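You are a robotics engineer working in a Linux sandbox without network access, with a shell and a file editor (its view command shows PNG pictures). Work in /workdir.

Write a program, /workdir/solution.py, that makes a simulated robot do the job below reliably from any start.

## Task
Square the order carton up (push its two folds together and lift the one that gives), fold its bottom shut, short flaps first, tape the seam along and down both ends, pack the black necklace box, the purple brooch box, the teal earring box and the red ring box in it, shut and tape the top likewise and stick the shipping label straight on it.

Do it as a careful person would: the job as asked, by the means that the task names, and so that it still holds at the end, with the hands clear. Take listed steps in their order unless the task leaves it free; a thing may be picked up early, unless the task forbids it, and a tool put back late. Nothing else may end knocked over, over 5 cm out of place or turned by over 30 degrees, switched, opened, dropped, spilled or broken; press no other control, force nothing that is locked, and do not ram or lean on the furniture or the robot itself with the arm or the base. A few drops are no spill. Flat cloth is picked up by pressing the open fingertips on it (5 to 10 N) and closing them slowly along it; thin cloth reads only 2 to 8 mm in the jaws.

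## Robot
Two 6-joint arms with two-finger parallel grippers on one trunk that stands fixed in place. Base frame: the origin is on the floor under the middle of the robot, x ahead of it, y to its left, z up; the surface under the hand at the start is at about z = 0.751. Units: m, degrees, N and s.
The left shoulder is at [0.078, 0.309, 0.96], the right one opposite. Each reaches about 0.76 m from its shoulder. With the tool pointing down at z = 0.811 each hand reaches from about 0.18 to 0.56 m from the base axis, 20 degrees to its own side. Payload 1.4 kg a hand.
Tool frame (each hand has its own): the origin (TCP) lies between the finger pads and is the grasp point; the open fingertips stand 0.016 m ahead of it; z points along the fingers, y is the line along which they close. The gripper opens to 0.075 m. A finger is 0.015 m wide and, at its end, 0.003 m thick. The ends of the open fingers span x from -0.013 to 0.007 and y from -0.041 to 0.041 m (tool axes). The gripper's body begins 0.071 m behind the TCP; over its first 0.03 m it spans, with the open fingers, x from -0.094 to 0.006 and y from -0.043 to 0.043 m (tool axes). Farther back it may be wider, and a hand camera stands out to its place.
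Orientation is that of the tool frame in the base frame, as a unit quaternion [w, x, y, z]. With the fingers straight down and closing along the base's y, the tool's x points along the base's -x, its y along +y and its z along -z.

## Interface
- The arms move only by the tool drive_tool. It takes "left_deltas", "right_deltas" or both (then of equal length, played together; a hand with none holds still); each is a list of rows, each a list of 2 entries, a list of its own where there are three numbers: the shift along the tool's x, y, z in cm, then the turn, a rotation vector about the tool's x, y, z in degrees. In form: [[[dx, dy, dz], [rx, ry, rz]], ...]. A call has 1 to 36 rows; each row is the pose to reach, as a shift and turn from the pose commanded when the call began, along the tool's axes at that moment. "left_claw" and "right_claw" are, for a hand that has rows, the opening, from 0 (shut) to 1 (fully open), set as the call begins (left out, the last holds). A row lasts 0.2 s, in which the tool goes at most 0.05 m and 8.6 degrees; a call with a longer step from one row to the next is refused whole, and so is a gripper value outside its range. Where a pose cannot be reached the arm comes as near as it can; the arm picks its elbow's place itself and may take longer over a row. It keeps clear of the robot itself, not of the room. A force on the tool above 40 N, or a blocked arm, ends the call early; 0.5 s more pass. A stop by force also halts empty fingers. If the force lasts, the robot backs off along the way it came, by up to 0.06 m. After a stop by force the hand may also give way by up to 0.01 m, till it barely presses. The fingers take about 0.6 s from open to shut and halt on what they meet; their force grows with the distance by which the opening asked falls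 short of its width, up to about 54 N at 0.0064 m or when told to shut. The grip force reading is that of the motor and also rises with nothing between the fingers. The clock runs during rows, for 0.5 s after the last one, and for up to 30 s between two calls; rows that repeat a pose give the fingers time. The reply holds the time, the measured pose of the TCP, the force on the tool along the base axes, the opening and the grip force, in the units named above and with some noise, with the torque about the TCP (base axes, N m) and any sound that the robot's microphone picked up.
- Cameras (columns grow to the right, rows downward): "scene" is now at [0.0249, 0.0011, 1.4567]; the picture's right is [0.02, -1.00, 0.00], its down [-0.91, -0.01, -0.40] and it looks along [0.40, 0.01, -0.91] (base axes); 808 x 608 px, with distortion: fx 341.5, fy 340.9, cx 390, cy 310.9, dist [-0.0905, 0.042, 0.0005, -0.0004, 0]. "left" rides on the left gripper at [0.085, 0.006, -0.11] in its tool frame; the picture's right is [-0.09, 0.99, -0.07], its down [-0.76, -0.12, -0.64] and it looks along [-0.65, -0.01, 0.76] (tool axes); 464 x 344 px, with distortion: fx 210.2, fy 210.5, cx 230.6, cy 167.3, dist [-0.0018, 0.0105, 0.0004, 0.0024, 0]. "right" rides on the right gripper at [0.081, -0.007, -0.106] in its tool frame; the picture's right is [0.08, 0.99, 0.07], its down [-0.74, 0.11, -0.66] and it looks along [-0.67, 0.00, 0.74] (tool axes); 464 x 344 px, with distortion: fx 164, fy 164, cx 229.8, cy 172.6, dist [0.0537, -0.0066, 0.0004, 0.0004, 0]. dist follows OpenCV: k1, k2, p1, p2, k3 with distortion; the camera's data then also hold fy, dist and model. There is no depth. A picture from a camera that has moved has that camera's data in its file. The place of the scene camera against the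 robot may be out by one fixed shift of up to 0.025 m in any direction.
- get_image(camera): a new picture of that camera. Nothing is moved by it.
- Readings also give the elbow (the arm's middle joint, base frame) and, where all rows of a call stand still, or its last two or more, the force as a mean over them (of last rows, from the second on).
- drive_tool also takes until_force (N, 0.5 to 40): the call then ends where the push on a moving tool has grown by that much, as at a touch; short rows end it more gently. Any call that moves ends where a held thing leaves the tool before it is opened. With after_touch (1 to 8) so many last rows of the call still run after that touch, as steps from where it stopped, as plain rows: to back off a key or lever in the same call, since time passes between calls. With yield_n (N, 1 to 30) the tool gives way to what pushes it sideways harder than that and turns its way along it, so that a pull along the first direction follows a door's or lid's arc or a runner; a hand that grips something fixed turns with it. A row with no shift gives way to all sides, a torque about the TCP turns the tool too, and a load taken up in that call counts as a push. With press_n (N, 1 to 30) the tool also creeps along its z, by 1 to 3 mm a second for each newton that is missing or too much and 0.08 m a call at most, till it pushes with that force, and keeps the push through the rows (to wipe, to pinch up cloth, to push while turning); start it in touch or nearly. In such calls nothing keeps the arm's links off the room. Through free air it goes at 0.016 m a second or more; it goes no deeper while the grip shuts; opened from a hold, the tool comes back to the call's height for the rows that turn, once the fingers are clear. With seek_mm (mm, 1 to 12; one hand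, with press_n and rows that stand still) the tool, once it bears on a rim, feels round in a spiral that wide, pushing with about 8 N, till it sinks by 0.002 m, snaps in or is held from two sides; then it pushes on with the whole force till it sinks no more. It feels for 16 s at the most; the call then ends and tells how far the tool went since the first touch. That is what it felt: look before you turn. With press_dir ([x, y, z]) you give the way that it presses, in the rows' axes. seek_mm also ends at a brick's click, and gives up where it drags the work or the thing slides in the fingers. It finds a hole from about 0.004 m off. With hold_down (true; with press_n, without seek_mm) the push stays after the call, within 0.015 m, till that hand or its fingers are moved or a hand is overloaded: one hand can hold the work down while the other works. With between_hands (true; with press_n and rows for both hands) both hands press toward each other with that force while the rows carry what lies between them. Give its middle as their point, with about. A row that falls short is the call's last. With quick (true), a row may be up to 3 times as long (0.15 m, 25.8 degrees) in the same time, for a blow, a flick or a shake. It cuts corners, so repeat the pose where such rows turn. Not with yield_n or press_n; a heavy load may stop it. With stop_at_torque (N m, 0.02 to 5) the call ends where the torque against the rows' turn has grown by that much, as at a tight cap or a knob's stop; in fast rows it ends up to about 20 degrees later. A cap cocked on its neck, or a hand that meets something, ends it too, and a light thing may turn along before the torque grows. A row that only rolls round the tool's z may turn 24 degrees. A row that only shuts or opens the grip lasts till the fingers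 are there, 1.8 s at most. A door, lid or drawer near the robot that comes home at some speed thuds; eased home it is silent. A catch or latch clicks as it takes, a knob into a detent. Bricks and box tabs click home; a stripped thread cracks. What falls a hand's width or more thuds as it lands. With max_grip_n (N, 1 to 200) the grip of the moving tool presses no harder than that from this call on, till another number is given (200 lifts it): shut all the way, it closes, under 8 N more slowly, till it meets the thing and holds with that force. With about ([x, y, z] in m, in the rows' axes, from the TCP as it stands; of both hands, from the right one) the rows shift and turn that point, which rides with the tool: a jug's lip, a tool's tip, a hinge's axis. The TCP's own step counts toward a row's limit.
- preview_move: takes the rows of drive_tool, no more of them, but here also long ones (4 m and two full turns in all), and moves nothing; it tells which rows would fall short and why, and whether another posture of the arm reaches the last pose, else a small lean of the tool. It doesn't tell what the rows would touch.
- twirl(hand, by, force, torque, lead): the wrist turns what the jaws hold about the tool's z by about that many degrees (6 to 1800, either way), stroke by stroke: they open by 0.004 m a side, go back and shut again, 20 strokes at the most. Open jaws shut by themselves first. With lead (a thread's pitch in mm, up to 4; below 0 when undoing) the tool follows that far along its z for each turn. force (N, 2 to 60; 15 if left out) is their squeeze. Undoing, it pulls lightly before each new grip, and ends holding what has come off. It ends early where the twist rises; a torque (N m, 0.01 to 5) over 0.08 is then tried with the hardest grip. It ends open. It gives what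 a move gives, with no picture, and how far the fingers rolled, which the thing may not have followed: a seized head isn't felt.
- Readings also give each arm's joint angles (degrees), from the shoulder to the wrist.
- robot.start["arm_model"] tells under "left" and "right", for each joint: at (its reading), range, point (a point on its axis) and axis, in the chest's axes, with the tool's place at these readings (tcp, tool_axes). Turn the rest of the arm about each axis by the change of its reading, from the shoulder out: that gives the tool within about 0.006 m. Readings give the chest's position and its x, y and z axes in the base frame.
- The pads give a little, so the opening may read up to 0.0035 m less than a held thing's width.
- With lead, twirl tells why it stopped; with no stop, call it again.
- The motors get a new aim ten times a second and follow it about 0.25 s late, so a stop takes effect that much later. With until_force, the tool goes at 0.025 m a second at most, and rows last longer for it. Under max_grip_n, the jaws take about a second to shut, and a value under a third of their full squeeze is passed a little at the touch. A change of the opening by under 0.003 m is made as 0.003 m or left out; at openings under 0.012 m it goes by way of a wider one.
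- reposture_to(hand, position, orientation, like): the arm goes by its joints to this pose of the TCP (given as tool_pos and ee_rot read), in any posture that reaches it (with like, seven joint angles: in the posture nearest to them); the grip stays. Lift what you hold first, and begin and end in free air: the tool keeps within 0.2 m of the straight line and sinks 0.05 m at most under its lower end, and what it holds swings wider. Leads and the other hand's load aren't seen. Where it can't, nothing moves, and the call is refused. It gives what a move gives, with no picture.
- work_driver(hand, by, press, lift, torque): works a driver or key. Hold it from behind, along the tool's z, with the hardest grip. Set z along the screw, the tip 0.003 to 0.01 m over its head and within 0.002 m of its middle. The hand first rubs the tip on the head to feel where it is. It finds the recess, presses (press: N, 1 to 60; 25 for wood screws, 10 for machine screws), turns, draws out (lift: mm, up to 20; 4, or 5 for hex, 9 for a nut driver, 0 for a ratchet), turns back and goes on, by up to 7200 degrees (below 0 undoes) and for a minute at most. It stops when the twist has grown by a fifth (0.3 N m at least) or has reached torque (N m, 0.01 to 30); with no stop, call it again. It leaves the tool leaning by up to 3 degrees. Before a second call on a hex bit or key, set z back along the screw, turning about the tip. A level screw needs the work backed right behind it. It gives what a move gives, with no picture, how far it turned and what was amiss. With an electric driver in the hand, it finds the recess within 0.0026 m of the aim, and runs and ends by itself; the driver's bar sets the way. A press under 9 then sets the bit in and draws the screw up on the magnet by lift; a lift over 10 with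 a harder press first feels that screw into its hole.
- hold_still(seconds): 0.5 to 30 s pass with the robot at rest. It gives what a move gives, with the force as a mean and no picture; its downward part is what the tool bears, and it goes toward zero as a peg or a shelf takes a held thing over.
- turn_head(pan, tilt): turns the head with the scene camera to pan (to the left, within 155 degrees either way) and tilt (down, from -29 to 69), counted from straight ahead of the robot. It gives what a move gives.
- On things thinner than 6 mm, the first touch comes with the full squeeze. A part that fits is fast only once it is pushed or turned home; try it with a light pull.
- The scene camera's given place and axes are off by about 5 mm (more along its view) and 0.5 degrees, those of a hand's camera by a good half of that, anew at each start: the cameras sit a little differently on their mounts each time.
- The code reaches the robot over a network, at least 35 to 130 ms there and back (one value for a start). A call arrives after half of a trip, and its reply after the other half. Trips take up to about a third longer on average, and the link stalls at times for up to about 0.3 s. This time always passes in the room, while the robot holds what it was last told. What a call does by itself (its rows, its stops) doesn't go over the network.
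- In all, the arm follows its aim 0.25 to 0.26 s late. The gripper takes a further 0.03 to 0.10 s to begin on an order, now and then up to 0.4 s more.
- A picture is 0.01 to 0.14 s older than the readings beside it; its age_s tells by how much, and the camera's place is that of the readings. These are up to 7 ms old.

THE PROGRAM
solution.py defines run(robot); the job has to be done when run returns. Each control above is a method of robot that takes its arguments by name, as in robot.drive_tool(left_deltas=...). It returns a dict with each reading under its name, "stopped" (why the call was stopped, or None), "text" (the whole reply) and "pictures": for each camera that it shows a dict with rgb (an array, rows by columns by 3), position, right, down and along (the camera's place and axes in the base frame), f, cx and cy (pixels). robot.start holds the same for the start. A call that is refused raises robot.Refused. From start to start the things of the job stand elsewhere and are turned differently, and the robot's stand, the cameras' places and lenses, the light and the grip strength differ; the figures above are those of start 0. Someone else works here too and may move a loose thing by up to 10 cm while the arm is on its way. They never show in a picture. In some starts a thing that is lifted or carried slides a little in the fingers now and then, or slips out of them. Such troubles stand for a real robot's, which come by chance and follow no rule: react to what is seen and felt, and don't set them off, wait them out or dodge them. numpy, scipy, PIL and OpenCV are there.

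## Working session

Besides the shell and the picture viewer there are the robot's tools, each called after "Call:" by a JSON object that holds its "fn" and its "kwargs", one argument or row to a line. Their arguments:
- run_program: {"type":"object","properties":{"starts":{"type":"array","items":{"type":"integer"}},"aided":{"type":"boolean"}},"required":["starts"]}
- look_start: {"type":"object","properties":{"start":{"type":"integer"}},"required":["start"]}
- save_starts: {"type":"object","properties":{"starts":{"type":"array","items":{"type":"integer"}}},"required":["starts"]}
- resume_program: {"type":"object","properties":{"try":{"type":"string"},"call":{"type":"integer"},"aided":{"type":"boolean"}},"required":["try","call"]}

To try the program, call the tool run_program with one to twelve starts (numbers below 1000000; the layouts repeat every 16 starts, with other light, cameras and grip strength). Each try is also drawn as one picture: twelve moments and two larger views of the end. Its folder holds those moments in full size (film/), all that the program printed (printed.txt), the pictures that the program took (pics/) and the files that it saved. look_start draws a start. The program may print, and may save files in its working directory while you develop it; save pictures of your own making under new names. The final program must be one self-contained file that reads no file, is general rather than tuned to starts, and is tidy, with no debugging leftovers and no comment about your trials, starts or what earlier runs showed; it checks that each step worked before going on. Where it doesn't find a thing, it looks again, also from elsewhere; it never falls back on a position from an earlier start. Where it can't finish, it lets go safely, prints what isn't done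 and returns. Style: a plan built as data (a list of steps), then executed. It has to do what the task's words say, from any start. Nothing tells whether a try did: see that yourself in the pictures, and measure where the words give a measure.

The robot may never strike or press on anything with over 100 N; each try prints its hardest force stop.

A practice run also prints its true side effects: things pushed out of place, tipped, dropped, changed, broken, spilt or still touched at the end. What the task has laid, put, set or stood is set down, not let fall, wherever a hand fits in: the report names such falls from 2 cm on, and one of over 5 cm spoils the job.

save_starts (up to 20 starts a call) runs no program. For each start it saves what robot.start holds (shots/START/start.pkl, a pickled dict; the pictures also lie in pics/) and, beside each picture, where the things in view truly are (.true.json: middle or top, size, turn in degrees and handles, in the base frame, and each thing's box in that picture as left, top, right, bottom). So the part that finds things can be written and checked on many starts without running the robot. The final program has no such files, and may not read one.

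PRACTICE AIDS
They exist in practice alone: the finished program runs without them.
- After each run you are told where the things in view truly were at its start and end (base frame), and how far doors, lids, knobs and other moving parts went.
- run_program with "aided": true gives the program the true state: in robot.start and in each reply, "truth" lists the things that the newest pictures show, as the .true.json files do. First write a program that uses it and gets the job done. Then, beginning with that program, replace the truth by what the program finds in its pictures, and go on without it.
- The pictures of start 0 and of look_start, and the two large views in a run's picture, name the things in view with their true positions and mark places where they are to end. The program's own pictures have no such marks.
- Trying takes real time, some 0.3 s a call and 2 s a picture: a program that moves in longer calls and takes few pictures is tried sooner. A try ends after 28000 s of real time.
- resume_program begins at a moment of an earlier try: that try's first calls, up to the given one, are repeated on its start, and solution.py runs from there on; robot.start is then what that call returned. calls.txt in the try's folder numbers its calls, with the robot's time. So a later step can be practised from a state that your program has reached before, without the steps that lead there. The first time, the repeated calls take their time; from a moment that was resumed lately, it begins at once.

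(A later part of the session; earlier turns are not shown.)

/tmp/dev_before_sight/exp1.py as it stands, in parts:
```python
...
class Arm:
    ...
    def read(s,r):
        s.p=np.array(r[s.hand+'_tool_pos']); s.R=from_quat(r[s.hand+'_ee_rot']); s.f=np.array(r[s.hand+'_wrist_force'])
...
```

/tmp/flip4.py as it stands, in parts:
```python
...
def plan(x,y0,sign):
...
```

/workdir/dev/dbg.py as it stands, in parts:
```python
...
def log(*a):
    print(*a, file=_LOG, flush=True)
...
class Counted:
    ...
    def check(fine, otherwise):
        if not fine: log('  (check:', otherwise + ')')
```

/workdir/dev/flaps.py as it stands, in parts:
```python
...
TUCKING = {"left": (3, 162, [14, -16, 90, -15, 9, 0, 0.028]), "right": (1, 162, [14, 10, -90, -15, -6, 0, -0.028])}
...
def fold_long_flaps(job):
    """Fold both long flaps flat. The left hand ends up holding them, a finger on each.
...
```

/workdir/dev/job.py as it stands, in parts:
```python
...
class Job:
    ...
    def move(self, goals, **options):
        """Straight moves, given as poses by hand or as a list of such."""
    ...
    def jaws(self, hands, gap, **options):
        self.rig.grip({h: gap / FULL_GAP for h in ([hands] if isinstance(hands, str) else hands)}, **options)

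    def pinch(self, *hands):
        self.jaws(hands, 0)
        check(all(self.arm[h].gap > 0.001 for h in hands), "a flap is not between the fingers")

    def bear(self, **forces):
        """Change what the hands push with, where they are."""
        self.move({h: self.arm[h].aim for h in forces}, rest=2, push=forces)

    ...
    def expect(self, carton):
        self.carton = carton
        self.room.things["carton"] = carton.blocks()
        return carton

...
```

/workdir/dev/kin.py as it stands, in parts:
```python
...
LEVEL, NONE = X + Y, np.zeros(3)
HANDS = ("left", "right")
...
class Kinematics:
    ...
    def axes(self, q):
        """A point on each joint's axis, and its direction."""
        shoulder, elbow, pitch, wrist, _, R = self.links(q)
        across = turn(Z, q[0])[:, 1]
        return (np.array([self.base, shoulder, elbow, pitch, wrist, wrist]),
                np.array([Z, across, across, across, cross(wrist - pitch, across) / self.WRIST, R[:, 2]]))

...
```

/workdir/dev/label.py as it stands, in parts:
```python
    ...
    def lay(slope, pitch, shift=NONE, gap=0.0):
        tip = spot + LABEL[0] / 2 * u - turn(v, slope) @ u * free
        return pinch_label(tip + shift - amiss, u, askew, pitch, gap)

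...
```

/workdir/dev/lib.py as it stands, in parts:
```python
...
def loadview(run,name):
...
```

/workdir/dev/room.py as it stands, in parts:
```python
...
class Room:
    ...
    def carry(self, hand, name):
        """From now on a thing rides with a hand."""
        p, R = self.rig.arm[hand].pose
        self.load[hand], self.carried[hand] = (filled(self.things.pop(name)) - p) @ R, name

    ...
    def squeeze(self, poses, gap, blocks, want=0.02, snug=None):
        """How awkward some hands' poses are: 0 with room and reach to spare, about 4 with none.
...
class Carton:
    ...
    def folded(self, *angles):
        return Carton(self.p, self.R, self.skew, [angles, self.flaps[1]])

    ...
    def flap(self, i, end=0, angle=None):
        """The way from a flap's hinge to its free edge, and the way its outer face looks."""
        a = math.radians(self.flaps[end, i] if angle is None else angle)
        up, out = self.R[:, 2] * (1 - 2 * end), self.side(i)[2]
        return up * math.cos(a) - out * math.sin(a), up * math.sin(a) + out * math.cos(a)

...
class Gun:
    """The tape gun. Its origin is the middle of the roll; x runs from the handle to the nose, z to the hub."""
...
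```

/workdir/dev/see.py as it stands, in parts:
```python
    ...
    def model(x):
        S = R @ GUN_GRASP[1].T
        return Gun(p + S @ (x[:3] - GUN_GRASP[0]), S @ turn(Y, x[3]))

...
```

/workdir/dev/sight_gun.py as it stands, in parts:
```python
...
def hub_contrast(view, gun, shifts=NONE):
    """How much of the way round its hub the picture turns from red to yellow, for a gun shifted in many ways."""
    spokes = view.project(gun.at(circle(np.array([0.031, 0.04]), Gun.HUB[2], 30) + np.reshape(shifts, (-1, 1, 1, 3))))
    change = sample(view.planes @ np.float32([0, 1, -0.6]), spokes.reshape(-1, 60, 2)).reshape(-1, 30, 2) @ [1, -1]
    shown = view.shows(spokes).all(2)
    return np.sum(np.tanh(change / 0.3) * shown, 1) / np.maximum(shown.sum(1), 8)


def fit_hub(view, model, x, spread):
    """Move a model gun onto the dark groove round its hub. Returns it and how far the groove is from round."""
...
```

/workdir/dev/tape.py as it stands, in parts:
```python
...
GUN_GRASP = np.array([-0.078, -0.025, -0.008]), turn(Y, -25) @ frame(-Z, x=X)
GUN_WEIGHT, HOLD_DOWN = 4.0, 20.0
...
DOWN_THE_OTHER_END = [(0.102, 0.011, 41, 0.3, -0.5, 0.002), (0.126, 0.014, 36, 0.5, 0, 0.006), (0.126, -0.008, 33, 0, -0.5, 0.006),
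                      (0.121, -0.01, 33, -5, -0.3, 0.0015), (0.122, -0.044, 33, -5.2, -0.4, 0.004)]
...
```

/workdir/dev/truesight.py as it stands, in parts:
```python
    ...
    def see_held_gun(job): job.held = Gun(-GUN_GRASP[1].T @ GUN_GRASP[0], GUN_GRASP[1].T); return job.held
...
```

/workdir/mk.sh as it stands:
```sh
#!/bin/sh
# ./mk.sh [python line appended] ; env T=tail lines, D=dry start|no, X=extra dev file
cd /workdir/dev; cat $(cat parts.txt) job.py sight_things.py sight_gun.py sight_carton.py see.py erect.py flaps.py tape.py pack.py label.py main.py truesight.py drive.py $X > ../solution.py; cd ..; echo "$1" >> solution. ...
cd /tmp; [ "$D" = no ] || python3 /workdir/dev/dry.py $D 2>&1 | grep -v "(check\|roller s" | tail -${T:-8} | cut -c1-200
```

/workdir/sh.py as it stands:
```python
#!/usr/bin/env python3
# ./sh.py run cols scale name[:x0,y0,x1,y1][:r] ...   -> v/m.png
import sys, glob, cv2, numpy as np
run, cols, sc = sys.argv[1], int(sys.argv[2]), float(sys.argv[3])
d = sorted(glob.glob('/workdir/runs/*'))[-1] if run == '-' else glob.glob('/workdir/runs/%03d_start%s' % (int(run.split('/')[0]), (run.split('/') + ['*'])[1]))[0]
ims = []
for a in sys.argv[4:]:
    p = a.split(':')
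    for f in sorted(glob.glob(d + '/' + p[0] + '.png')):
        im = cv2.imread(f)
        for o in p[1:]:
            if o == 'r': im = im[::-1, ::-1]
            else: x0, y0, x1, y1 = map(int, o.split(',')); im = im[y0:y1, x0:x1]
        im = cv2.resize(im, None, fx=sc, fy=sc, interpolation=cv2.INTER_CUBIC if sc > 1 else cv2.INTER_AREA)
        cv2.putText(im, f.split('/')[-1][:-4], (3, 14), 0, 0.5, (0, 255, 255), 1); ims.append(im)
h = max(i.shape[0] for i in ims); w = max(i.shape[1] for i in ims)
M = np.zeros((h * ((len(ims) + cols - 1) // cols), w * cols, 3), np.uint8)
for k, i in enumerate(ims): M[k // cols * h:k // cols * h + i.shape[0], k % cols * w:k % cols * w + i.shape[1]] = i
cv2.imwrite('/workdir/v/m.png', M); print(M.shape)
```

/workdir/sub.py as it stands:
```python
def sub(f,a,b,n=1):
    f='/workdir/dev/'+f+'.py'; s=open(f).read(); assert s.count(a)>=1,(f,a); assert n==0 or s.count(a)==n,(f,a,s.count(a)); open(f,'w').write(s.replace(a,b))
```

View /workdir/v/m.png

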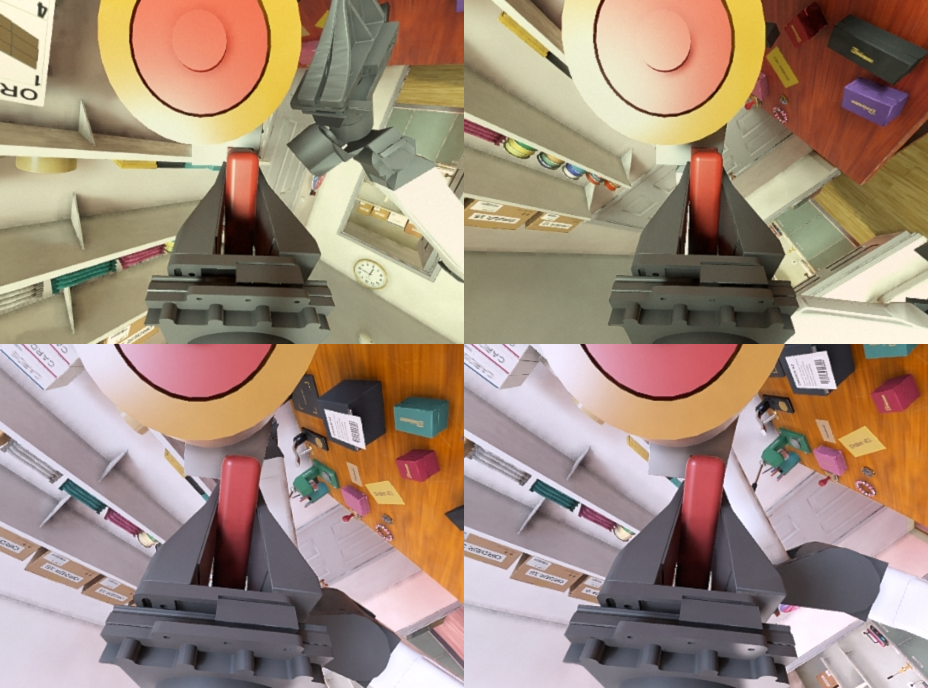

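```bash
cd /workdir && cat dev/sol.py sub.py; cat > /tmp/e.py <<'EOF'
from sub import sub
sub('see', '''    shifts = np.array(list(product(range(-18, 19, 2), [0], range(-39, 28, 3)))) / 1000
    first = shifts[hub_contrast(view, model(np.zeros(4)), shifts).argmax()]
    gun, miss = fit_hub(view, model, np.r_[first, 0], np.array([0.01, 0.004, 0.015, 6]))
''', '''    def fit(z):
        shifts = np.outer(np.arange(-0.018, 0.019, 0.002), X) + z * Z
        x = np.r_[shifts[hub_contrast(view, model(np.zeros(4)), shifts).argmax()], 0]
        return fit_hub(view, model, x, np.array([0.01, 0.004, 0.015, 6]), (0.006, 0.004, 0.003))

    gun, miss = min(map(fit, (-0.03, -0.015, -0.005, 0.005, 0.015)), key=lambda found: found[1])
''')
sub('see', '''    check(miss < 0.0003 and hub_contrast(view, gun)[0] > 0.6, "the tape gun is not in the hand")
    job.held = Gun((gun.p - p) @ R, R.T @ gun.R)
''', '''    if miss < 0.00015:
        job.held = Gun((gun.p - p) @ R, R.T @ gun.R)
''')
sub('see', '''    """The gun's place in the right hand's axes."""
''', '''    """The gun's place in the right hand's axes; where the picture is not clear, as it was before."""
    check(job.arm["right"].gap > 0.015, "the tape gun is not in the hand")
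''')
sub('sight_gun', 'def fit_hub(view, model, x, spread):', 'def fit_hub(view, model, x, spread, reaches=(0.004, 0.003)):')
sub('sight_gun', 'for reach in (0.004, 0.003):', 'for reach in reaches:')
sub('tape', '''    room.carry("right", "gun")
''', '''    job.held = Gun(-GUN_GRASP[0] @ GUN_GRASP[1], GUN_GRASP[1].T)
    room.carry("right", "gun")
''')
EOF
PYTHONPATH=. python3 /tmp/e.py; D=no ./mk.sh
cat > /tmp/t.py <<'EOF'
exec(open('/workdir/dev/sol.py').read())
import glob, re, types
for d in sorted(glob.glob('/workdir/runs/06[79]_*')):
    L = open(d + '/log.txt').read().split('\n')
    print(d)
    for a, b in zip(L, L[1:]):
        if 'held [' in b:
            n = a.split()[1]; v = loadview(d + '/' + n + '.pkl'); v = v[0] if isinstance(v, tuple) else v
            job = types.SimpleNamespace(rig=types.SimpleNamespace(look=lambda c: v), arm={'right': types.SimpleNamespace(gap=0.02)}, held=None)
            t = time.process_time(); print(n, end=' '); see_held_gun(job)
print(time.process_time() - t)
EOF
python3 /tmp/t.py 2>&1 | sed 's/  */ /g' | awk '{printf "%s%s", $0, (NR%2? " | ":"\n")}' | cut -c1-170
```

```text
# offline: load solution.py and the dry robot into this namespace
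exec(open('/workdir/dev/dry.py').read().split("r = Dry(")[0].replace("S = runpy.run_path('/workdir/solution.py'); globals().update({k: v for k, v in S.items() if not k.startswith('__')})", "exec(compile(open('/workdir/solution.py').read(), '/workdir/solution.py', 'exec'))"))
exec('import glob\ndef draw' + open('/workdir/dev/lib.py').read().split('def draw')[1])
def dryjob(n): TRUTH.clear(); FRESH.clear(); return resumed(Dry(n), SV(n), 42)[0]
def teleport(job):
    def go(hand, goal, claw=None):
        a = job.arm[hand]; a.want = a.q = a.joints(goal) if isinstance(goal, tuple) else np.array(goal, float); a.sent = job.rig.robot._r.pose[hand] = a.kin.pose(a.q)
        if claw is not None: job.rig.grip({hand: claw})
    job.room.go = go
def dataset(cam='slr'):
    for d in load('/tmp/ds.pkl'):
        if d['name'][-1] in cam:
            c = object.__new__(Carton); c.__dict__.update(d['carton']); d['carton'] = c; d['id'] = '%d/%d %s' % (*d['run'], d['name']); TRUTH.update(d['truth']); yield d
def fakejob(d, v=None):
    v = v or loadview(d['run'], d['name']); job = object.__new__(Job); job.rig = object.__new__(Rig); job.arm = job.rig.arm = v.arms
    job.rig.look = lambda camera: v; job.room = Room(job.rig, d['z0']); job.things = {}; job.carton = None; job.view = v
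    return job
def plates(blocks):
    A = blocks[:, 3:12].reshape(-1, 3, 3); s = np.array([[-1, -1, 0], [1, -1, 0], [1, 1, 0], [-1, 1, 0]])
    return blocks[:, None, :3] + np.einsum('nij,nkj->nki', A, s * blocks[:, None, 12:])
def overlay(v, things, size=260, pad=12):
    px = []
    for t in things:
        B = t.blocks(); P = on_blocks(B, *edge_marks(B, 0.004)[:2]); q = v.project(P); px.append(q[~hidden(v.p, P, B) & v.shows(q)])
    lo, hi = px[0].min(0) - pad, px[0].max(0) + pad; sc = size / max(hi - lo); o = (lo + hi) / 2 - size / sc / 2
    im = cv2.warpAffine(v.rgb, np.array([[sc, 0, -sc * o[0]], [0, sc, -sc * o[1]]]), (size, size), flags=cv2.INTER_CUBIC)
    for q, col in zip(px, ((0, 255, 0), (0, 120, 255))):
        for p in (q - o) * sc: cv2.circle(im, (int(p[0] + .5), int(p[1] + .5)), 1, col, -1)
    return im
def tag(im, s): cv2.putText(im, s, (3, 12), 0, 0.42, (0, 0, 0), 3); cv2.putText(im, s, (3, 12), 0, 0.42, (255, 255, 0)); return im
def sub(f,a,b,n=1):
    f='/workdir/dev/'+f+'.py'; s=open(f).read(); assert s.count(a)>=1,(f,a); assert n==0 or s.count(a)==n,(f,a,s.count(a)); open(f,'w').write(s.replace(a,b))
/workdir/runs/067_start33 | Traceback (most recent call last):
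 File "/tmp/t.py", line 8, in <module> |  n = a.split()[1]; v = loadview(d + '/' + n + '.pkl'); v = v[0] if isinstance(v, tuple) else v
 ~~~~~~~~^^^^^^^^^^^^^^^^^^^^^^ | TypeError: loadview() missing 1 required positional argument: 'name'
```

```bash
cd /workdir && sed -i "s|v = loadview(d + '/' + n + '.pkl'); v = v\[0\] if isinstance(v, tuple) else v|v = loadview((int(d.split('/')[-1][:3]), int(d.split('start')[1])), n)|" /tmp/t.py && python3 /tmp/t.py > /tmp/o.txt 2>&1; python3 - <<'EOF'
import re, numpy as np
cur=None; rows=[]
def flush():
    if rows:
        a=np.array(rows); print(cur[-11:], len(a), 'maxmiss %.3f' % a[:,6].max(), 'z', ' '.join('%.1f'%v for v in a[:,2]))
for l in open('/tmp/o.txt'):
    if l.startswith('/'): flush(); cur=l.strip(); rows=[]
    elif 'held' in l: rows.append([float(x) for x in re.findall(r'-?\d+\.\d*', l)])
    else: last=l
flush(); print(last)
EOF
```

```text
067_start33 12 maxmiss 0.034 z 4.2 4.2 4.1 4.2 4.2 4.4 2.5 2.5 2.5 2.6 2.6 2.5
067_start37 12 maxmiss 0.038 z -0.9 -1.0 -1.1 -1.0 -1.1 -1.1 -0.4 -0.4 -0.4 -0.4 -0.4 -0.4
067_start38 6 maxmiss 0.032 z -1.2 -1.1 -1.2 -1.2 -1.2 -1.1
067_start39 6 maxmiss 0.031 z -1.3 -1.4 -1.4 -1.3 -1.4 -1.2
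069_start40 16 maxmiss 0.031 z 0.1 0.1 -0.1 -0.1 -0.1 -0.1 -0.9 -0.9 -1.0 -1.2 0.6 0.5 0.3 0.4 0.3 0.7
069_start41 6 maxmiss 0.033 z 1.9 1.8 1.7 1.8 1.8 1.8
069_start42 10 maxmiss 0.035 z -2.8 -2.6 -2.6 -2.6 -2.7 -2.6 -2.6 -2.6 -2.6 -1.8
069_start45 11 maxmiss 0.033 z 0.2 0.1 -0.1 -0.2 -0.1 0.3 0.3 0.1 0.3 0.3 0.4
069_start46 12 maxmiss 0.034 z -0.5 -0.5 -0.3 -0.3 -0.3 -0.5 0.1 0.2 0.1 0.2 0.2 0.2
069_start47 12 maxmiss 0.032 z 5.9 5.7 5.5 5.5 5.4 5.5 6.4 6.4 6.3 6.3 6.2 6.3
0.08745905000000143
```

```bash
cd /workdir && ./lg 69/40 "8 5" 32 190; echo; ./lg 69/47 "8 5" 60 230 | tail -32
```

```text
>> 8 5 tape_seam
PIC 412r
 held [ 1.6 -0.3 -0.9] [ 0. 0.527 -0. ] 0.025 mm 0.99
#413 t=730 r[553 -341 993] e[-1 -1 -1] f[1 0 0] g21.9 gun[0.565,-0.36,0.955] y-43 t91
#414 t=732 l[415 -168 872] e[4 -1 7] f[0 -1 -21] g41.1 gun[0.565,-0.36,0.955] y-42 t91
PIC 415r
 held [ 1.6 0.1 -0.9] [-0. 0.496 0. ] 0.029 mm 1.00
#416 t=732 r[546 -333 990] e[-1 -1 -4] f[0 0 -1] g21.9 gun[0.558,-0.352,0.951] y-42 t91
 roller s -137 c -2 z -46 tilt 86 F [-0.2 0.4 -0.7]
#417 t=734 r[533 -319 991] e[-1 -1 -3] f[0 0 0] g21.9 gun[0.545,-0.338,0.952] y-44 t90
 roller s -119 c -2 z -45 tilt 86 F [-0. 0.2 0.1]
#418 t=734 r[534 -318 990] e[-1 0 -4] f[-2 2 0] g21.8
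 roller s -118 c -2 z -45 tilt 86 F [ 2.4 -0. 0.2]
#419 t=735 r[534 -317 991] e[0 1 -1] f[-3 4 -1] g21.8 heard: rip gun[0.545,-0.338,0.951] y-45 t90
 roller s -117 c -0 z -45 tilt 86 F [ 4.8 0.2 -0.6]
#420 t=737 r[534 -317 999] e[0 1 -3] f[-4 3 1] g21.8 heard: rip gun[0.544,-0.337,0.959] y-45 t90
 roller s -118 c -1 z -36 tilt 86 F [ 5. -0.7 1.3]
#421 t=739 r[534 -317 1024] e[0 1 -4] f[-4 3 2] g21.8 heard: rip gun[0.544,-0.337,0.984] y-45 t90
 roller s -118 c 0 z -12 tilt 86 F [ 4.8 -1.2 1.9]
PIC 422r
 held [ 1.5 1.1 -1. ] [-0. 0.342 0. ] 0.028 mm 1.00
#423 t=740 r[533 -317 1028] e[-1 1 -3] f[0 0 1] g21.8 gun[0.544,-0.337,0.99] y-43 t91
 roller s -118 c -2 z -7 tilt 86 F [ 0.5 -0.1 1.2]
#424 t=742 r[534 -317 1053] e[0 2 3] f[0 0 1] g21.8 gun[0.546,-0.335,1.015] y-34 t92
 roller s -120 c 2 z 17 tilt 85 F [-0.1 -0.3 0.8]
#425 t=743 r[524 -308 1048] e[3 -5 -2] f[0 1 0] g21.8 gun[0.536,-0.329,1.01] y-42 t91
 roller s -110 c -1 z 12 tilt 84 F [ 0.9 0.2 -0.4]
#426 t=745 r[524 -308 1044] e[5 -7 -3] f[-1 1 -4] g21.8 gun[0.535,-0.33,1.005] y-48 t90
 roller s -114 c -3 z 7 tilt 83 F [ 1.4 -0.1 -3.6]
#427 t=749 r[474 -268 1040] e[27 -46 -8] f[-8 6 4] g21.9 C[0.371,-0.269,0.804] y128 t90 ftf=73 gun[0.489,-0.304,1.008] y-59 t88 ktf=76
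 roller s -98 c -23 z 8 tilt 68 F [10.3 -1.9 3.9]
TROUBLE tape_seam no tape runs off the gun [2244, 2224] lay(TO_THE_MIDDLE)

 roller s -100 c 4 z 17 tilt 84 F [ 0.3 0.2 -6.3]
#405 t=694 r[461 -199 1036] e[4 -2 7] f[0 0 -6] g21.8 heard: rip, rip, rip gun[0.476,-0.222,1.0] y-37 t92
 roller s -16 c 6 z 17 tilt 79 F [ 0.6 -0. -6.1]
#406 t=696 l[400 -153 849] e[-2 -1 0] f[1 -1 -1] g40.0 r[462 -199 1037] e[4 -2 7] f[0 0 -7] g21.8 gun[0.476,-0.221,1.0] y-37 t92
#407 t=698 l[459 -125 846] e[-3 1 -1] f[0 0 -1] g0.0
#408 t=699 l[461 -125 848] e[-1 1 1] f[0 0 -7] g0.0
PIC 409r
 held [-0.3 0.9 6.3] [ 0. -2.037 -0. ] 0.022 mm 0.95
#410 t=705 r[304 -42 994] e[2 -2 3] f[-2 0 -5] g21.8 heard: rip, rip, rip gun[0.331,-0.079,0.979] y-44 t91
 roller s 93 c 1 z 16 tilt 41 F [ 1.9 -1.4 -4.9]
#411 t=706 l[458 -126 848] e[-4 1 1] f[-1 1 -21] g0.0 gun[0.331,-0.079,0.979] y-45 t91
PIC 412r
 held [-12.1 1.9 10.1] [ 0. 16.986 0. ] 0.206 mm 0.81
#413 t=710 r[329 -30 986] e[3 -1 11] f[0 0 -4] g21.8 gun[0.344,-0.074,0.976] y-67 t80
 roller s 95 c 4 z 25 tilt 39 F [-0.3 -0.4 -4.1]
#414 t=712 r[313 -18 978] e[11 -14 9] f[-14 4 7] g21.8 right hand out of reach, approached as far as the arm can: row 5 (row 5: the arm would meet the other arm; short by 0.007 m and 1.0 degrees) gun[0.328,-0.063,0.97] y-68 t80
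#415 t=713 l[455 -126 846] e[2 -5 11] f[0 0 -2] g0.0
#416 t=714 r[312 -19 977] e[0 -1 -2] f[-1 0 -3] g21.8
TROUBLE tape_seam a move was stopped (out of reach) [2250, 2223] lay(DOWN_THE_OTHER_END)
PIC 417s
>> 8 - let_go
#418 t=715 r[312 -18 978] e[0 0 -1] f[0 0 0] g21.8
#419 t=716 r[313 -20 1028] e[0 -2 -1] f[-1 0 1] g21.8 gun[0.327,-0.064,1.019] y-68 t80
#420 t=717 l[456 -125 846] e[3 -5 11] f[0 0 -2] g0.0 gun[0.327,-0.064,1.02] y-68 t80
#421 t=718 l[456 -125 846] e[3 -5 11] f[0 0 -2] g15.0
#422 t=720 l[451 -120 886] e[-1 0 0] f[0 -1 -1] g15.0
PIC 423r
 held [-0.3 0.9 6.3] [-0. -2.088 -0. ] 0.033 mm 0.94
#424 t=727 r[529 -442 821] e[-3 0 -3] f[0 0 0] g21.8 heard: snap
#425 t=729 r[532 -442 760] e[0 -1 2] f[0 0 0] g21.8
#426 t=730 r[533 -444 761] e[0 -2 7] f[1 0 -1] g21.8
#427 t=731 r[531 -443 758] e[-1 -1 4] f[1 0 -1] g44.9
```

```bash
cd /workdir; python3 - <<'EOF'
import glob,re
for d in sorted(glob.glob('/workdir/runs/06[0-9]_*')):
    try: L=open(d+'/log.txt').read()
    except: continue
    for part in re.split(r'>> \d+ \d+ tape_seam', L)[1:]:
        r=re.findall(r'roller s (-?\d+) c (-?\d+) z (-?\d+)', part.split('>>')[0])
        if len(r)>11: print(d[-11:], ' | '.join(' '.join('%4s'%v for v in x) for x in r[7:17]))
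EOF
```

```text
/065_start0 -122    2   14 |  -94    0   14 |  -95    2   14 |  -13    4   15 |   94   -2   13 |  100   -0   13 |  131    3   12 |  128   -0  -12 |  122    1   -8 |  121    0  -44
/065_start0 -122    3   16 |  -96    0   13 |  -95    2   13 |  -13    4   14 |   95   -2   13 |  102    0   13 |  130    2   12 |  128   -0  -11 |  123    1  -11 |  122   -0  -45
066_start43 -120    3   17 |  -95   -0   12 |  -95    1   13 |  -11    3   14 |   93   -4   13 |  101   -0   13 |  129    2   11 |  128   -0  -11 |  122    0   -8 |  120   -0  -38
066_start43 -123    3   17 |  -95    0   12 |  -95    2   13 |  -11    2   13 |   96   -3   13 |  101   -1   12 |  129    3   12 |  126   -0  -11 |  122    2  -10 |  122   -0  -43
066_start44 -122    2   16 |  -99    1   15 | -100    3   15 |  -14    4   15 |   94   -2   14 |   97   -1   15 |  127   -2    8 |  124   -2  -11 |  115   -2  -12 |  112   -6  -42
066_start44 -122    2   17 |  -97    2   15 |  -97    3   15 |  -13    2   15 |   97   -2   14 |   99   -0   16 |  128   -1   12 |  125   -4  -11 |  123   -4  -13 |  121   -3  -47
067_start33 -122    2   12 |  -97    3   15 |  -98    3   16 |  -16    5   16 |   91   -4   14 |   99   -1   15 |  130    3   13 |  127    0  -13 |  123   -0  -10 |  123    0  -45
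067_start33 -120    3   18 |  -98    2   14 |  -99    3   15 |  -17    4   16 |   95   -2   14 |  100   -0   15 |  129    2   11 |  126   -3  -12 |  124    0  -13 |  123   -1  -46
067_start37 -121    2   15 |  -95    1   14 |  -96    1   15 |  -15    4   16 |   93   -3   14 |   99   -1   14 |  129    1   11 |  127   -1  -12 |  121   -1  -10 |  121   -2  -45
067_start37 -122    1   15 |  -96    1   13 |  -97    4   14 |  -14    3   14 |   95   -2   13 |   99    1   14 |  130    2   12 |  126   -3  -12 |  121   -2  -12 |  121   -2  -45
067_start38 -121    2   15 |  -99    1   14 | -101    2   14 |  -15    4   15 |   92   -3   13 |  100   -0   13 |  130    2   12 |  128   -1  -11 |  122   -0  -10 |  121    0  -43
067_start39 -121    3   15 |  -98    1   15 |  -98    3   16 |  -15    5   15 |   91   -4   14 |  101    0   14 |  131    3   11 |  128    1  -13 |  123    2  -10 |  123    1  -45
069_start40 -123    1   13 |  -97    0   14 |  -97    2   14 |  -14    5   16 |   93   -2   14 |   99   -1   13 |  130    3   10 |  127    1  -12 |  122    1  -10 |  122   -1  -45
069_start40 -123    2   16 |  -94    0   14 |  -96    3   14 |  -14    4   15 |   94   -3   13 |  101   -0   14 |  131    3   11 |  128   -0  -12 |  123   -1  -11 |  123   -1  -46
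069_start41 -122    3   15 |  -99    2   15 |  -99    4   16 |  -17    5   18 |   90   -2   15 |   98    4   21 |  129    5   14 |  131    3  -13 |  128    7  -10 |  128    6  -45
069_start42 -121    1   14 |  -97    2   15 |  -96    3   14 |  -14    5   15 |   93   -2   15
069_start45 -122    1   14 |  -96    2   14 |  -96    2   14 |  -13    4   15 |   94   -2   14 |   98   -1   14 |  130    3   11 |  129    1  -12 |  123    1  -11 |  123    0  -46
069_start46 -122    1   16 |  -95   -1   14 |  -95    1   14 |  -13    4   15 |   93   -3   14 |   98   -2   14 |  132    2   12 |  137    7    0 |  120    2    2 |  120   -4  -43
069_start46 -124    2   18 |  -94    1   14 |  -95    2   15 |  -15    3   16 |   96   -1   14 |   99    1   14 |  130    1    9 |  128   -1  -12 |  122   -2  -11 |  121   -2  -46
069_start47 -122    2   14 |  -99    2   17 | -101    4   17 |  -16    7   18 |   91   -1   17 |   98    1   17 |  130    3   10 |  128    1  -13 |  123    2  -10 |  123    1  -46
069_start47 -122    2   15 | -100    2   16 | -100    4   17 |  -16    6   17 |   93    1   16 |   95    4   25
```

```bash
cd /workdir && ./lg 69/40 "8 3" 30 190 | tail -19; echo; ./lg 69/41 "2 4" 50 150 | grep -A14 "roller s 90"; echo;  ./lg 69/46 "2 4" 50 150 | grep -A8 "roller s 98"
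```

```text
#390 t=696 l[512 -151 856] e[27 11 4] f[-8 -4 -6] g54.5 r[396 -249 900] e[-7 2 -9] f[6 4 -2] g0.0 C[0.389,-0.269,0.804] y131 t90 ftf=39 ktf=35 kw=90 ltf=86 rtf=86 rw=90
#391 t=697 l[513 -150 856] e[28 12 4] f[-7 -4 -7] g54.7 r[407 -242 894] e[-5 1 -6] f[5 3 -2] g0.0 ftf=53 ktf=36 ltf=87 lw=90 rtf=87
#392 t=698 l[512 -150 855] e[27 12 4] f[-6 -3 -7] g54.7 r[425 -237 893] e[5 -1 2] f[3 2 -2] g0.0 ftf=63 ltf=88 rtf=88
#393 t=699 l[513 -149 855] e[28 13 4] f[-5 -2 -7] g54.9 r[430 -234 881] e[7 0 4] f[1 1 -3] g0.0 ftf=74 ltf=89 rtf=89
#394 t=700 l[514 -149 855] e[29 14 4] f[-3 -1 -7] g55.0 r[431 -234 869] e[7 0 5] f[-2 -1 -4] g0.0 C[0.388,-0.269,0.804] y131 t90 ftf=84
#395 t=702 l[495 -152 912] e[2 3 -2] f[0 0 0] g55.0 r[426 -235 863] e[3 -1 -2] f[-2 -1 -7] g0.0 C[0.383,-0.272,0.804] y132 t90 ftf=90 ktf=34 ltf=90 rtf=90
#396 t=705 l[422 -156 902] e[-1 1 -1] f[1 -1 -1] g40.0
#397 t=708 l[417 -166 876] e[5 0 11] f[1 -2 -8] g40.3 ktf=69
#398 t=709 l[415 -169 874] e[4 -2 8] f[0 -1 -16] g41.2 r[425 -234 864] e[1 0 -1] f[-1 -1 0] g0.0 ktf=76
#399 t=710 r[375 -278 913] e[0 0 -2] f[-1 -1 2] g0.0 ftf=74 ktf=77 ltf=89 rtf=89
#400 t=712 r[266 -504 1015] e[-1 0 -3] f[0 0 2] g0.0
PIC 401s
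 SEE carton s 0.58 [436 -221] y-48 sk92 [81 90 81 90] ERR [1 1 1] 0.2 sk2 [7 1 4 1]
>> 8 4 take_gun
#402 t=716 r[458 -494 843] e[-2 0 -1] f[0 0 0] g60.1
PIC 403r
 SEE tape gun r 0.99 [513 -438] y33 ERR [-3 -2 1] -0.0
#404 t=717 r[459 -499 841] e[-2 2 -3] f[-1 0 1] g60.1
PIC 405r

 roller s 90 c -2 z 15 tilt 40 F [ 2.4 -1.5 -4.4]
#162 t=246 l[434 -127 923] e[-5 -1 0] f[-1 3 -20] g0.0
PIC 163r
 held [-6. 3.2 0.4] [ 0. 3.695 -0. ] 0.111 mm 0.72
#164 t=248 r[289 -27 1069] e[2 -1 9] f[-2 0 -2] g21.9 gun[0.314,-0.064,1.054] y-53 t89
 roller s 98 c 4 z 21 tilt 40 F [ 1.4 -1.6 -1.8]
#165 t=249 r[264 4 1054] e[0 4 1] f[-2 0 0] g21.9 ftf=2.2 gun[0.289,-0.034,1.042] y-53 t89
 roller s 129 c 5 z 14 tilt 36 F [ 1.3 -1.8 0.4]
#166 t=251 r[259 8 1022] e[-1 3 -2] f[-1 0 1] g21.9 gun[0.285,-0.031,1.011] y-53 t88
 roller s 131 c 3 z -13 tilt 34 F [ 0.3 -0.5 0.8]
#167 t=252 r[262 6 1025] e[-1 5 3] f[4 -5 -1] g21.9 heard: rip gun[0.285,-0.033,1.012] y-53 t89
 roller s 128 c 7 z -10 tilt 34 F [-6.1 -0.3 -1.2]
#168 t=255 r[262 7 990] e[0 5 2] f[3 -4 0] g21.9 heard: rip gun[0.285,-0.033,0.977] y-54 t88

 roller s 98 c -2 z 14 tilt 40 F [ 0.3 0.4 -1.2]
#163 t=257 r[309 -43 1070] e[-2 3 0] f[0 0 0] g21.7 gun[0.33,-0.083,1.059] y-60 t91
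 roller s 132 c 2 z 12 tilt 37 F [-0.2 0.3 0.2]
#164 t=258 r[308 -40 1061] e[1 0 19] f[4 -2 -3] g21.7 the left forearm leant on something, up to 6 N C[0.364,-0.304,0.876] y-61 t90 gun[0.328,-0.081,1
 roller s 137 c 7 z 0 tilt 38 F [-3.6 2.6 -2.9]
#165 t=260 r[312 -49 1057] e[2 -4 17] f[4 -7 -4] g21.9 the left forearm leant on something, up to 6 N C[0.365,-0.305,0.876] y-61 t90 ftf=-1 gun[0.33,-
 roller s 120 c 2 z 2 tilt 35 F [-7.9 0.8 -4.4]
```

```bash
cd /workdir && ./lg 69/40 "8 2" 34 200 | head -30; ls runs/069_start40/ | grep png | tail -22 | tr '\n' ' '; ./sh.py 69/40 3 2.2 '3[78]*s.png:400,170,600,370' '401s.png:400,170,600,370'
```

```text
>> 8 2 trap_short_flaps
#365 t=652 l[452 -100 951] e[0 2 -3] f[2 -2 -1] g34.0
PIC 366s
 SEE carton s 0.55 [452 -213] y-48 sk93 [1 72 -2 72] ERR [1 1 1] 0.4 sk0 [1 4 0 0] here 0.56 gulf 0
#367 t=654 l[450 -101 908] e[-2 0 -1] f[2 -2 -1] g34.0
#368 t=655 l[450 -101 907] e[-1 1 -1] f[2 -2 -1] g2.0 C[0.401,-0.267,0.804] y132 t90 ktf=1
#369 t=658 r[409 -168 944] e[0 2 -2] f[0 -1 1] g0.0 ktf=0
#370 t=660 r[415 -171 872] e[-2 4 14] f[0 0 -5] g0.0 C[0.401,-0.266,0.804] y132 t90 ltf=81 rtf=77
#371 t=662 r[413 -170 869] e[-4 5 10] f[0 0 -8] g0.0 ltf=86 rtf=82
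#372 t=664 l[426 -124 899] e[-1 0 0] f[0 1 -3] g2.0 C[0.402,-0.267,0.804] y132 t90 ktf=33 ltf=99 rtf=105
#373 t=666 r[410 -169 946] e[0 1 0] f[0 0 0] g0.0 C[0.404,-0.267,0.804] y133 t90 ltf=81 rtf=88
#374 t=668 r[267 -503 1016] e[0 1 -2] f[0 0 2] g0.0
#375 t=670 l[410 -139 870] e[0 0 1] f[0 0 -4] g2.0 C[0.404,-0.267,0.804] y132 t90 ktf=71 ltf=88 rtf=89
#376 t=672 l[426 -125 897] e[0 0 0] f[1 -1 -1] g2.0 C[0.403,-0.267,0.804] y132 t90 ktf=37 ltf=82
#377 t=673 l[426 -125 896] e[0 0 -1] f[0 0 -1] g25.0 ktf=33 ltf=81 rtf=88
#378 t=674 l[407 -139 928] e[-1 1 -2] f[0 0 0] g25.0
#379 t=678 l[321 420 1017] e[0 0 -1] f[0 0 2] g25.0
PIC 380s
 SEE carton s 0.56 [453 -213] y-48 sk93 [2 84 33 87] ERR [0 1 1] 0.3 sk0 [1 3 0 -1]
>> 8 3 fold_long_flaps
#381 t=685 l[516 -135 905] e[0 -1 -2] f[0 0 1] g55.0
#382 t=687 r[367 -286 878] e[0 0 -1] f[0 0 0] g0.0
PIC 383s
 SEE carton s 0.55 [453 -214] y-48 sk93 [2 84 33 93] ERR [0 1 1] 0.4 sk0 [2 3 0 4] here 0.58 gulf 0
#384 t=689 l[503 -147 889] e[1 0 -2] f[0 -1 0] g55.0 r[384 -268 870] e[-1 1 -1] f[-1 -1 1] g0.0
#385 t=690 l[503 -149 884] e[8 4 4] f[0 -5 -5] g54.9 r[384 -269 869] e[0 1 -2] f[0 0 1] g0.0 C[0.403,-0.268,0.804] y132 t90 ktf=34
#386 t=691 l[509 -150 875] e[19 7 9] f[-1 -6 -9] g54.9 r[385 -269 870] e[0 1 -1] f[1 1 1] g0.0 ktf=36 ltf=82
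#387 t=692 l[521 -142 855] e[30 15 4] f[-2 -5 -8] g54.9 r[385 -269 870] e[0 1 -1] f[0 0 1] g0.0 ktf=38 rtf=89
#388 t=694 l[514 -149 855] e[29 13 4] f[-3 -2 -7] g55.0 r[377 -273 912] e[-4 -1 -7] f[0 0 2] g0.0 C[0.393,-0.273,0.804] y131 t90 ftf=1
#389 t=695 l[514 -150 856] e[29 13 4] f[-6 -3 -7] g54.7 r[384 -263 912] e[-10 -4 -4] f[7 7 -4] g0.0 C[0.391,-0.271,0.804] y131 t90 ftf=13 ktf=34 kw=92 ltf=83 rtf=87 rw=88
449s.png 466s.png 468r.png 470r.png 477r.png 480r.png 487r.png 496r.png 499r.png 511r.png 519s.png 520s.png 521s.png 523s.png 530s.png 532s.png 534s.png 550s.png 551s.png 552s.png 556s.png film.png Traceback (most recent call last):
  File "/workdir/./sh.py", line 16, in <module>
    h = max(i.shape[0] for i in ims); w = max(i.shape[1] for i in ims)
ValueError: max() iterable argument is empty
```

View /workdir/v/m.png

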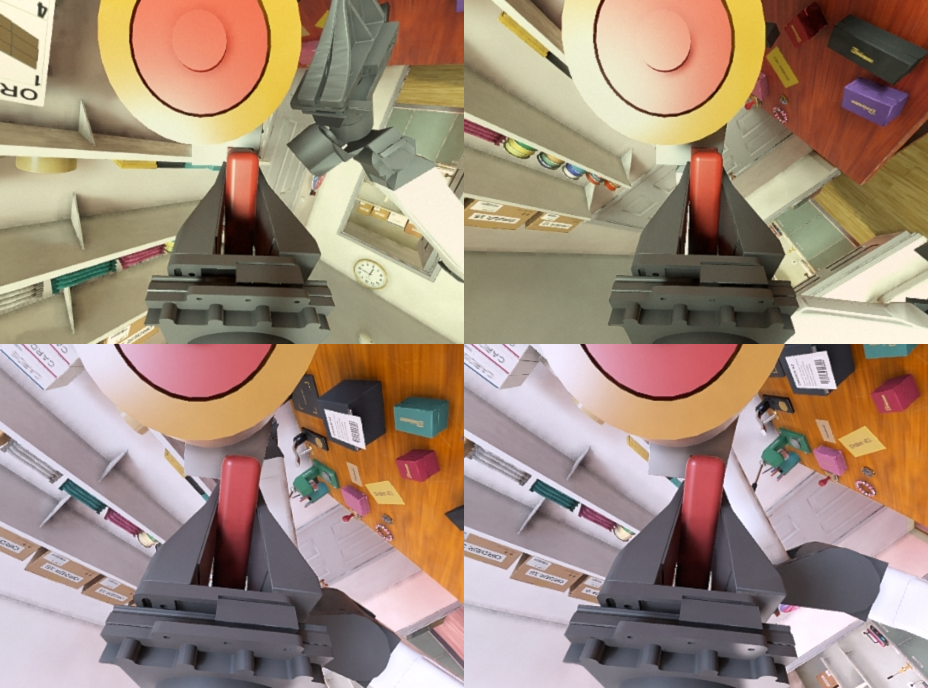

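```bash
cd /workdir && python3 - <<'EOF'
import glob,re
for d in sorted(glob.glob('/workdir/runs/06[5-9]_*')):
    try: L=open(d+'/log.txt').read()
    except: continue
    for m in re.finditer(r'>> (\d+) \d+ fold_long_flaps(.*?)(?=>>)', L, re.S):
        if m.group(1)!='8': continue
        print(d[-11:], re.findall(r'sk\d+ \[.*?\]', m.group(2))[0])
        ls=[l for l in m.group(2).split('\n') if l.startswith('#')]
        for l in ls[3:6]+ls[7:8]+ls[-4:-2]:
            print('   ', ' '.join(re.findall(r'e\[.*?\] f\[.*?\]', l)[:2 if l is ls[7] else 1]), ' '.join(re.findall(r'[a-z]+[fw]=\S+', l)))
EOF
```

```text
069_start40 sk93 [2 84 33 93]
    e[8 4 4] f[0 -5 -5] ktf=34
    e[19 7 9] f[-1 -6 -9] ktf=36 ltf=82
    e[30 15 4] f[-2 -5 -8] ktf=38 rtf=89
    e[29 13 4] f[-6 -3 -7] e[-10 -4 -4] f[7 7 -4] ftf=13 ktf=34 kw=92 ltf=83 rtf=87 rw=88
    e[5 0 11] f[1 -2 -8] ktf=69
    e[4 -2 8] f[0 -1 -16] ktf=76
069_start40 sk91 [51 90 42 90]
    e[0 2 0] f[-1 -2 -5] ktf=69 ltf=88 rtf=88
    e[1 1 0] f[0 -2 -7] ktf=90 ltf=90 rtf=90
    e[6 6 0] f[0 -2 -9] 
    e[7 6 1] f[0 -1 -9] e[0 -1 -1] f[0 0 0] 
    e[-1 1 1] f[1 -2 -7] ktf=90
    e[-1 0 2] f[1 -1 -15] 
069_start46 sk93 [2 84 33 87]
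    e[3 2 -1] f[-1 -2 -3] ktf=48 ltf=85 rtf=89
    e[-3 -2 1] f[-1 -2 -5] ktf=71 ltf=88
    e[-3 -2 0] f[1 -1 -6] ktf=90 ltf=90 rtf=90
    e[1 1 2] f[-2 -3 -8] e[1 1 1] f[3 3 -2] ftf=14
    e[1 0 3] f[1 -2 -7] ktf=90
    e[1 -1 3] f[0 -1 -15] 
069_start47 sk94 [2 84 33 93]
    e[7 4 8] f[0 -5 -5] ktf=35 ltf=82
    e[19 9 2] f[-2 -5 -7] ktf=49 ltf=85 rtf=89
    e[19 3 12] f[-3 -3 -8] ktf=63 ltf=87
    e[-1 -3 2] f[-3 -1 -6] e[-1 -1 -1] f[4 4 -3] ftf=13 ktf=90 ltf=90
    e[0 -1 3] f[1 -1 -6] ktf=90
    e[0 -1 4] f[1 -1 -16] 
```

```bash
cd /workdir
cat > /tmp/e.py <<'EOF'
from sub import sub
sub('flaps', '''    if c.flaps[0, 1::2].min() > deepest - 100 or c.flaps[0, 2] > 20:
        return
''', '''    if c.flaps[0, 2] > 20 or (usual is TUCKING and c.flaps[0, 1::2].min() > deepest - 100):
        return

    def force(hand, angle):
        return -c.flap(plan[hand][0], 0, angle)[1] * np.interp(angle, [0, 20, 140, 162], [0.5, 3.3, 3.5, 6])

''')
sub('flaps', '''    angles = np.r_[8:46:7.5, 55:deepest:9, deepest]
    job.move([fingers(a, np.interp(a, [0, 90], [0.058, 0.05])) for a in angles], step=0.02,
             push={h: [-c.flap(side, 0, a)[1] * np.interp(a, [0, 40, 140, 162], [0.5, 3.5, 3.5, 6]) for a in angles] for h, (side, _, _) in plan.items()})
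''', '''    more = dict.fromkeys(HANDS, NONE)
    for angles in ([9], [18], [28], [34, 40], [48, 55], [*range(64, deepest, 9), deepest]):
        job.move([fingers(a, np.interp(a, [0, 90], [0.058, 0.05])) for a in angles], step=0.02,
                 push={h: [force(h, a) + more[h] * np.interp(a, [55, 100], [1, 0]) for a in angles] for h in HANDS})
        more = {h: np.clip(job.arm[h].felt - force(h, angles[-1]), -2.5, 2.5) for h in HANDS}
''')
sub('flaps', '''room.squeeze({"left": pinch(x, 70)}, 0, blocks),
                [78, -0.08, 0, 14], [5, 0.003, 0.004, 4], 4, 15)''', '''room.squeeze({"left": pinch(x, 80)}, 0, blocks),
                [78, -0.092, 0, 14], [5, 0.002, 0.004, 4], 4, 15)''')
sub('flaps', '''for a in (42, 51, 60, 70)]})
    job.move({"left": [pinch(x, 52), pinch(x, 36)]}, step=0.008, push={"left": NONE})
    job.jaws("left", 0.025)
    job.move({"left": pinch(x, 36, 0.04)})
    job.expect(c.folded(0, 85, 34, 85))
''', '''for a in (42, 51, 60, 70, 80)]})
    job.move({"left": [pinch(x, 62), pinch(x, 45)]}, step=0.008, push={"left": NONE})
    job.jaws("left", 0.025)
    job.move({"left": pinch(x, 45, 0.04)})
    job.expect(c.folded(0, 86, 43, 86))
''')
sub('job', '''        self.things, self.troubles = {}, []
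''', '''        self.things, self.troubles, self.strip_unfinished = {}, [], False
''')
sub('tape', '''    job.bear(left=-HOLD_DOWN * Z)
    lay(UP''', '''    job.bear(left=-HOLD_DOWN * Z)
    job.strip_unfinished = True
    lay(UP''')
sub('tape', '''    lay(DOWN_THE_OTHER_END)
''', '''    lay(DOWN_THE_OTHER_END)
    job.strip_unfinished = False
''')
sub('tape', '''job.tints) > 0.8
''', '''job.tints) > 0.8 and not job.strip_unfinished
''')
EOF
PYTHONPATH=. python3 /tmp/e.py; ./mk.sh "RESUME=((69,41),375); UNTIL=(8,4); TRIES=1; BYE=1"; cat dryall.sh; grep CHECKPOINT runs/069_start40/log.txt | tail -14 | head -5
```

```text
>> 8 1 fold_short_flaps
  tune fold_short_flaps [41 -3 4 -5 -0.411 0.054 0.004] 3.4 0:rm8 3:rsnug2@137
>> 8 2 trap_short_flaps
  tune trap_short_flaps [72 -0.088 0.006 16] 4.9 3:lm7,l>robot0
   WATCH l>robot0@2106
>> 8 3 fold_long_flaps
dry ok: 47 calls, 83 s
#!/bin/sh
cd /tmp; echo ${1:-$(seq 0 15)} | tr ' ' '\n' | OMP_NUM_THREADS=1 xargs -P2 -I{} sh -c 'python3 /workdir/dev/dry.py {} > /tmp/dry{}.txt 2>&1'
for n in ${1:-$(seq 0 15)}; do echo "== $n"; grep -v "(check\|roller s\|packed\|   by.* 0\.[0-9]$\|dry ok\|ALL DONE" /tmp/dry$n.txt | awk '/^>>/{s=$2"."$3; next}{print s, $0}' | cut -c1-${W:-170}; done
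CHECKPOINT trap_short_flaps 3.1 s 380
CHECKPOINT fold_long_flaps 3.1 s 401
CHECKPOINT take_gun 0.5 s 411
CHECKPOINT place_carton 2.3 s 446
CHECKPOINT fold_short_flaps 0.0 s 446
```

```bash
cd /workdir && cp solution.py /tmp/keep.py && D=no ./mk.sh "UNTIL=(8,3)" && time ./dryall.sh | grep "==\|^8\.[12]" | tr '\n' ' ' | sed 's/==/\n==/g; s/  */ /g; s/tune //g; s/_short_flaps//g'; cp /tmp/keep.py solution.py
```

```text
== 0 8.1 fold [41 -0.433 -10 -5 0.348 0.785 0.003] 3.6 3:rsnug1@137 8.2 trap [80 -0.091 0.005 15] 0.7 3:l>robot14 
== 1 8.1 fold [41 -1 -6 -4 -1 2 0.002] 3.6 3:rsnug1@137 8.2 trap [75 -0.09 0.004 13] 0.9 3:lm8,l>robot13 
== 2 8.1 fold [41 -0.285 -10 -5 0.294 0.73 0.003] 3.6 3:rsnug1@137 8.2 trap [76 -0.091 0.002 14] 0.7 3:l>robot13 
== 3 8.1 fold [41 -1 -6 -4 -1 2 0.002] 3.6 3:rsnug1@137 8.2 trap [74 -0.09 0.004 14] 1.2 3:lm8,l>robot12 
== 4 8.1 fold [41 -1 -6 -4 -1 2 0.002] 3.6 3:rsnug1@137 8.2 trap [72 -0.09 0.004 13] 1.1 3:lm8,l>robot12 
== 5 8.1 fold [41 -0.285 -10 -5 0.294 0.73 0.003] 3.6 3:rsnug1@137 
== 6 8.1 fold [41 -0.285 -10 -5 0.294 0.73 0.003] 3.6 3:rsnug1@137 8.2 trap [77 -0.092 0.004 14] 1.1 3:l>robot13 
== 7 8.1 fold [42 -0.885 6 -5 -3 -0.972 -0.003] 3.6 3:rsnug1@137 
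== 8 8.1 fold [41 -0.433 -10 -5 0.348 0.785 0.003] 3.6 3:rsnug1@137 
== 9 8.1 fold [41 -1 -6 -4 -2 2 0.003] 3.7 3:rsnug1@137 8.2 trap [72 -0.088 0.006 17] 2.8 3:lm8,l>robot6 8.2 WATCH l>robot6@2106 
== 10 8.1 fold [42 -0.885 6 -5 -3 -0.972 -0.003] 3.6 3:rsnug1@137 
== 11 8.1 fold [41 0.705 4 -4 -2 1 0.001] 3.7 3:rsnug1@137 
== 12 8.1 fold [42 -0.885 6 -5 -3 -0.972 -0.003] 3.6 3:rsnug1@137 8.2 trap [77 -0.091 0.002 12] 0.8 3:l>robot12 
== 13 8.1 fold [42 -0.885 6 -5 -3 -0.972 -0.003] 3.6 3:rsnug1@137 
== 14 8.1 fold [41 -2 5 -4 -0.588 -3 -0] 3.7 3:rsnug1@137 
== 15 8.1 fold [42 -0.885 6 -5 -3 -0.972 -0.003] 3.6 3:rsnug1@137 
real	6m30.588s
user	12m26.661s
sys	0m5.865s
```

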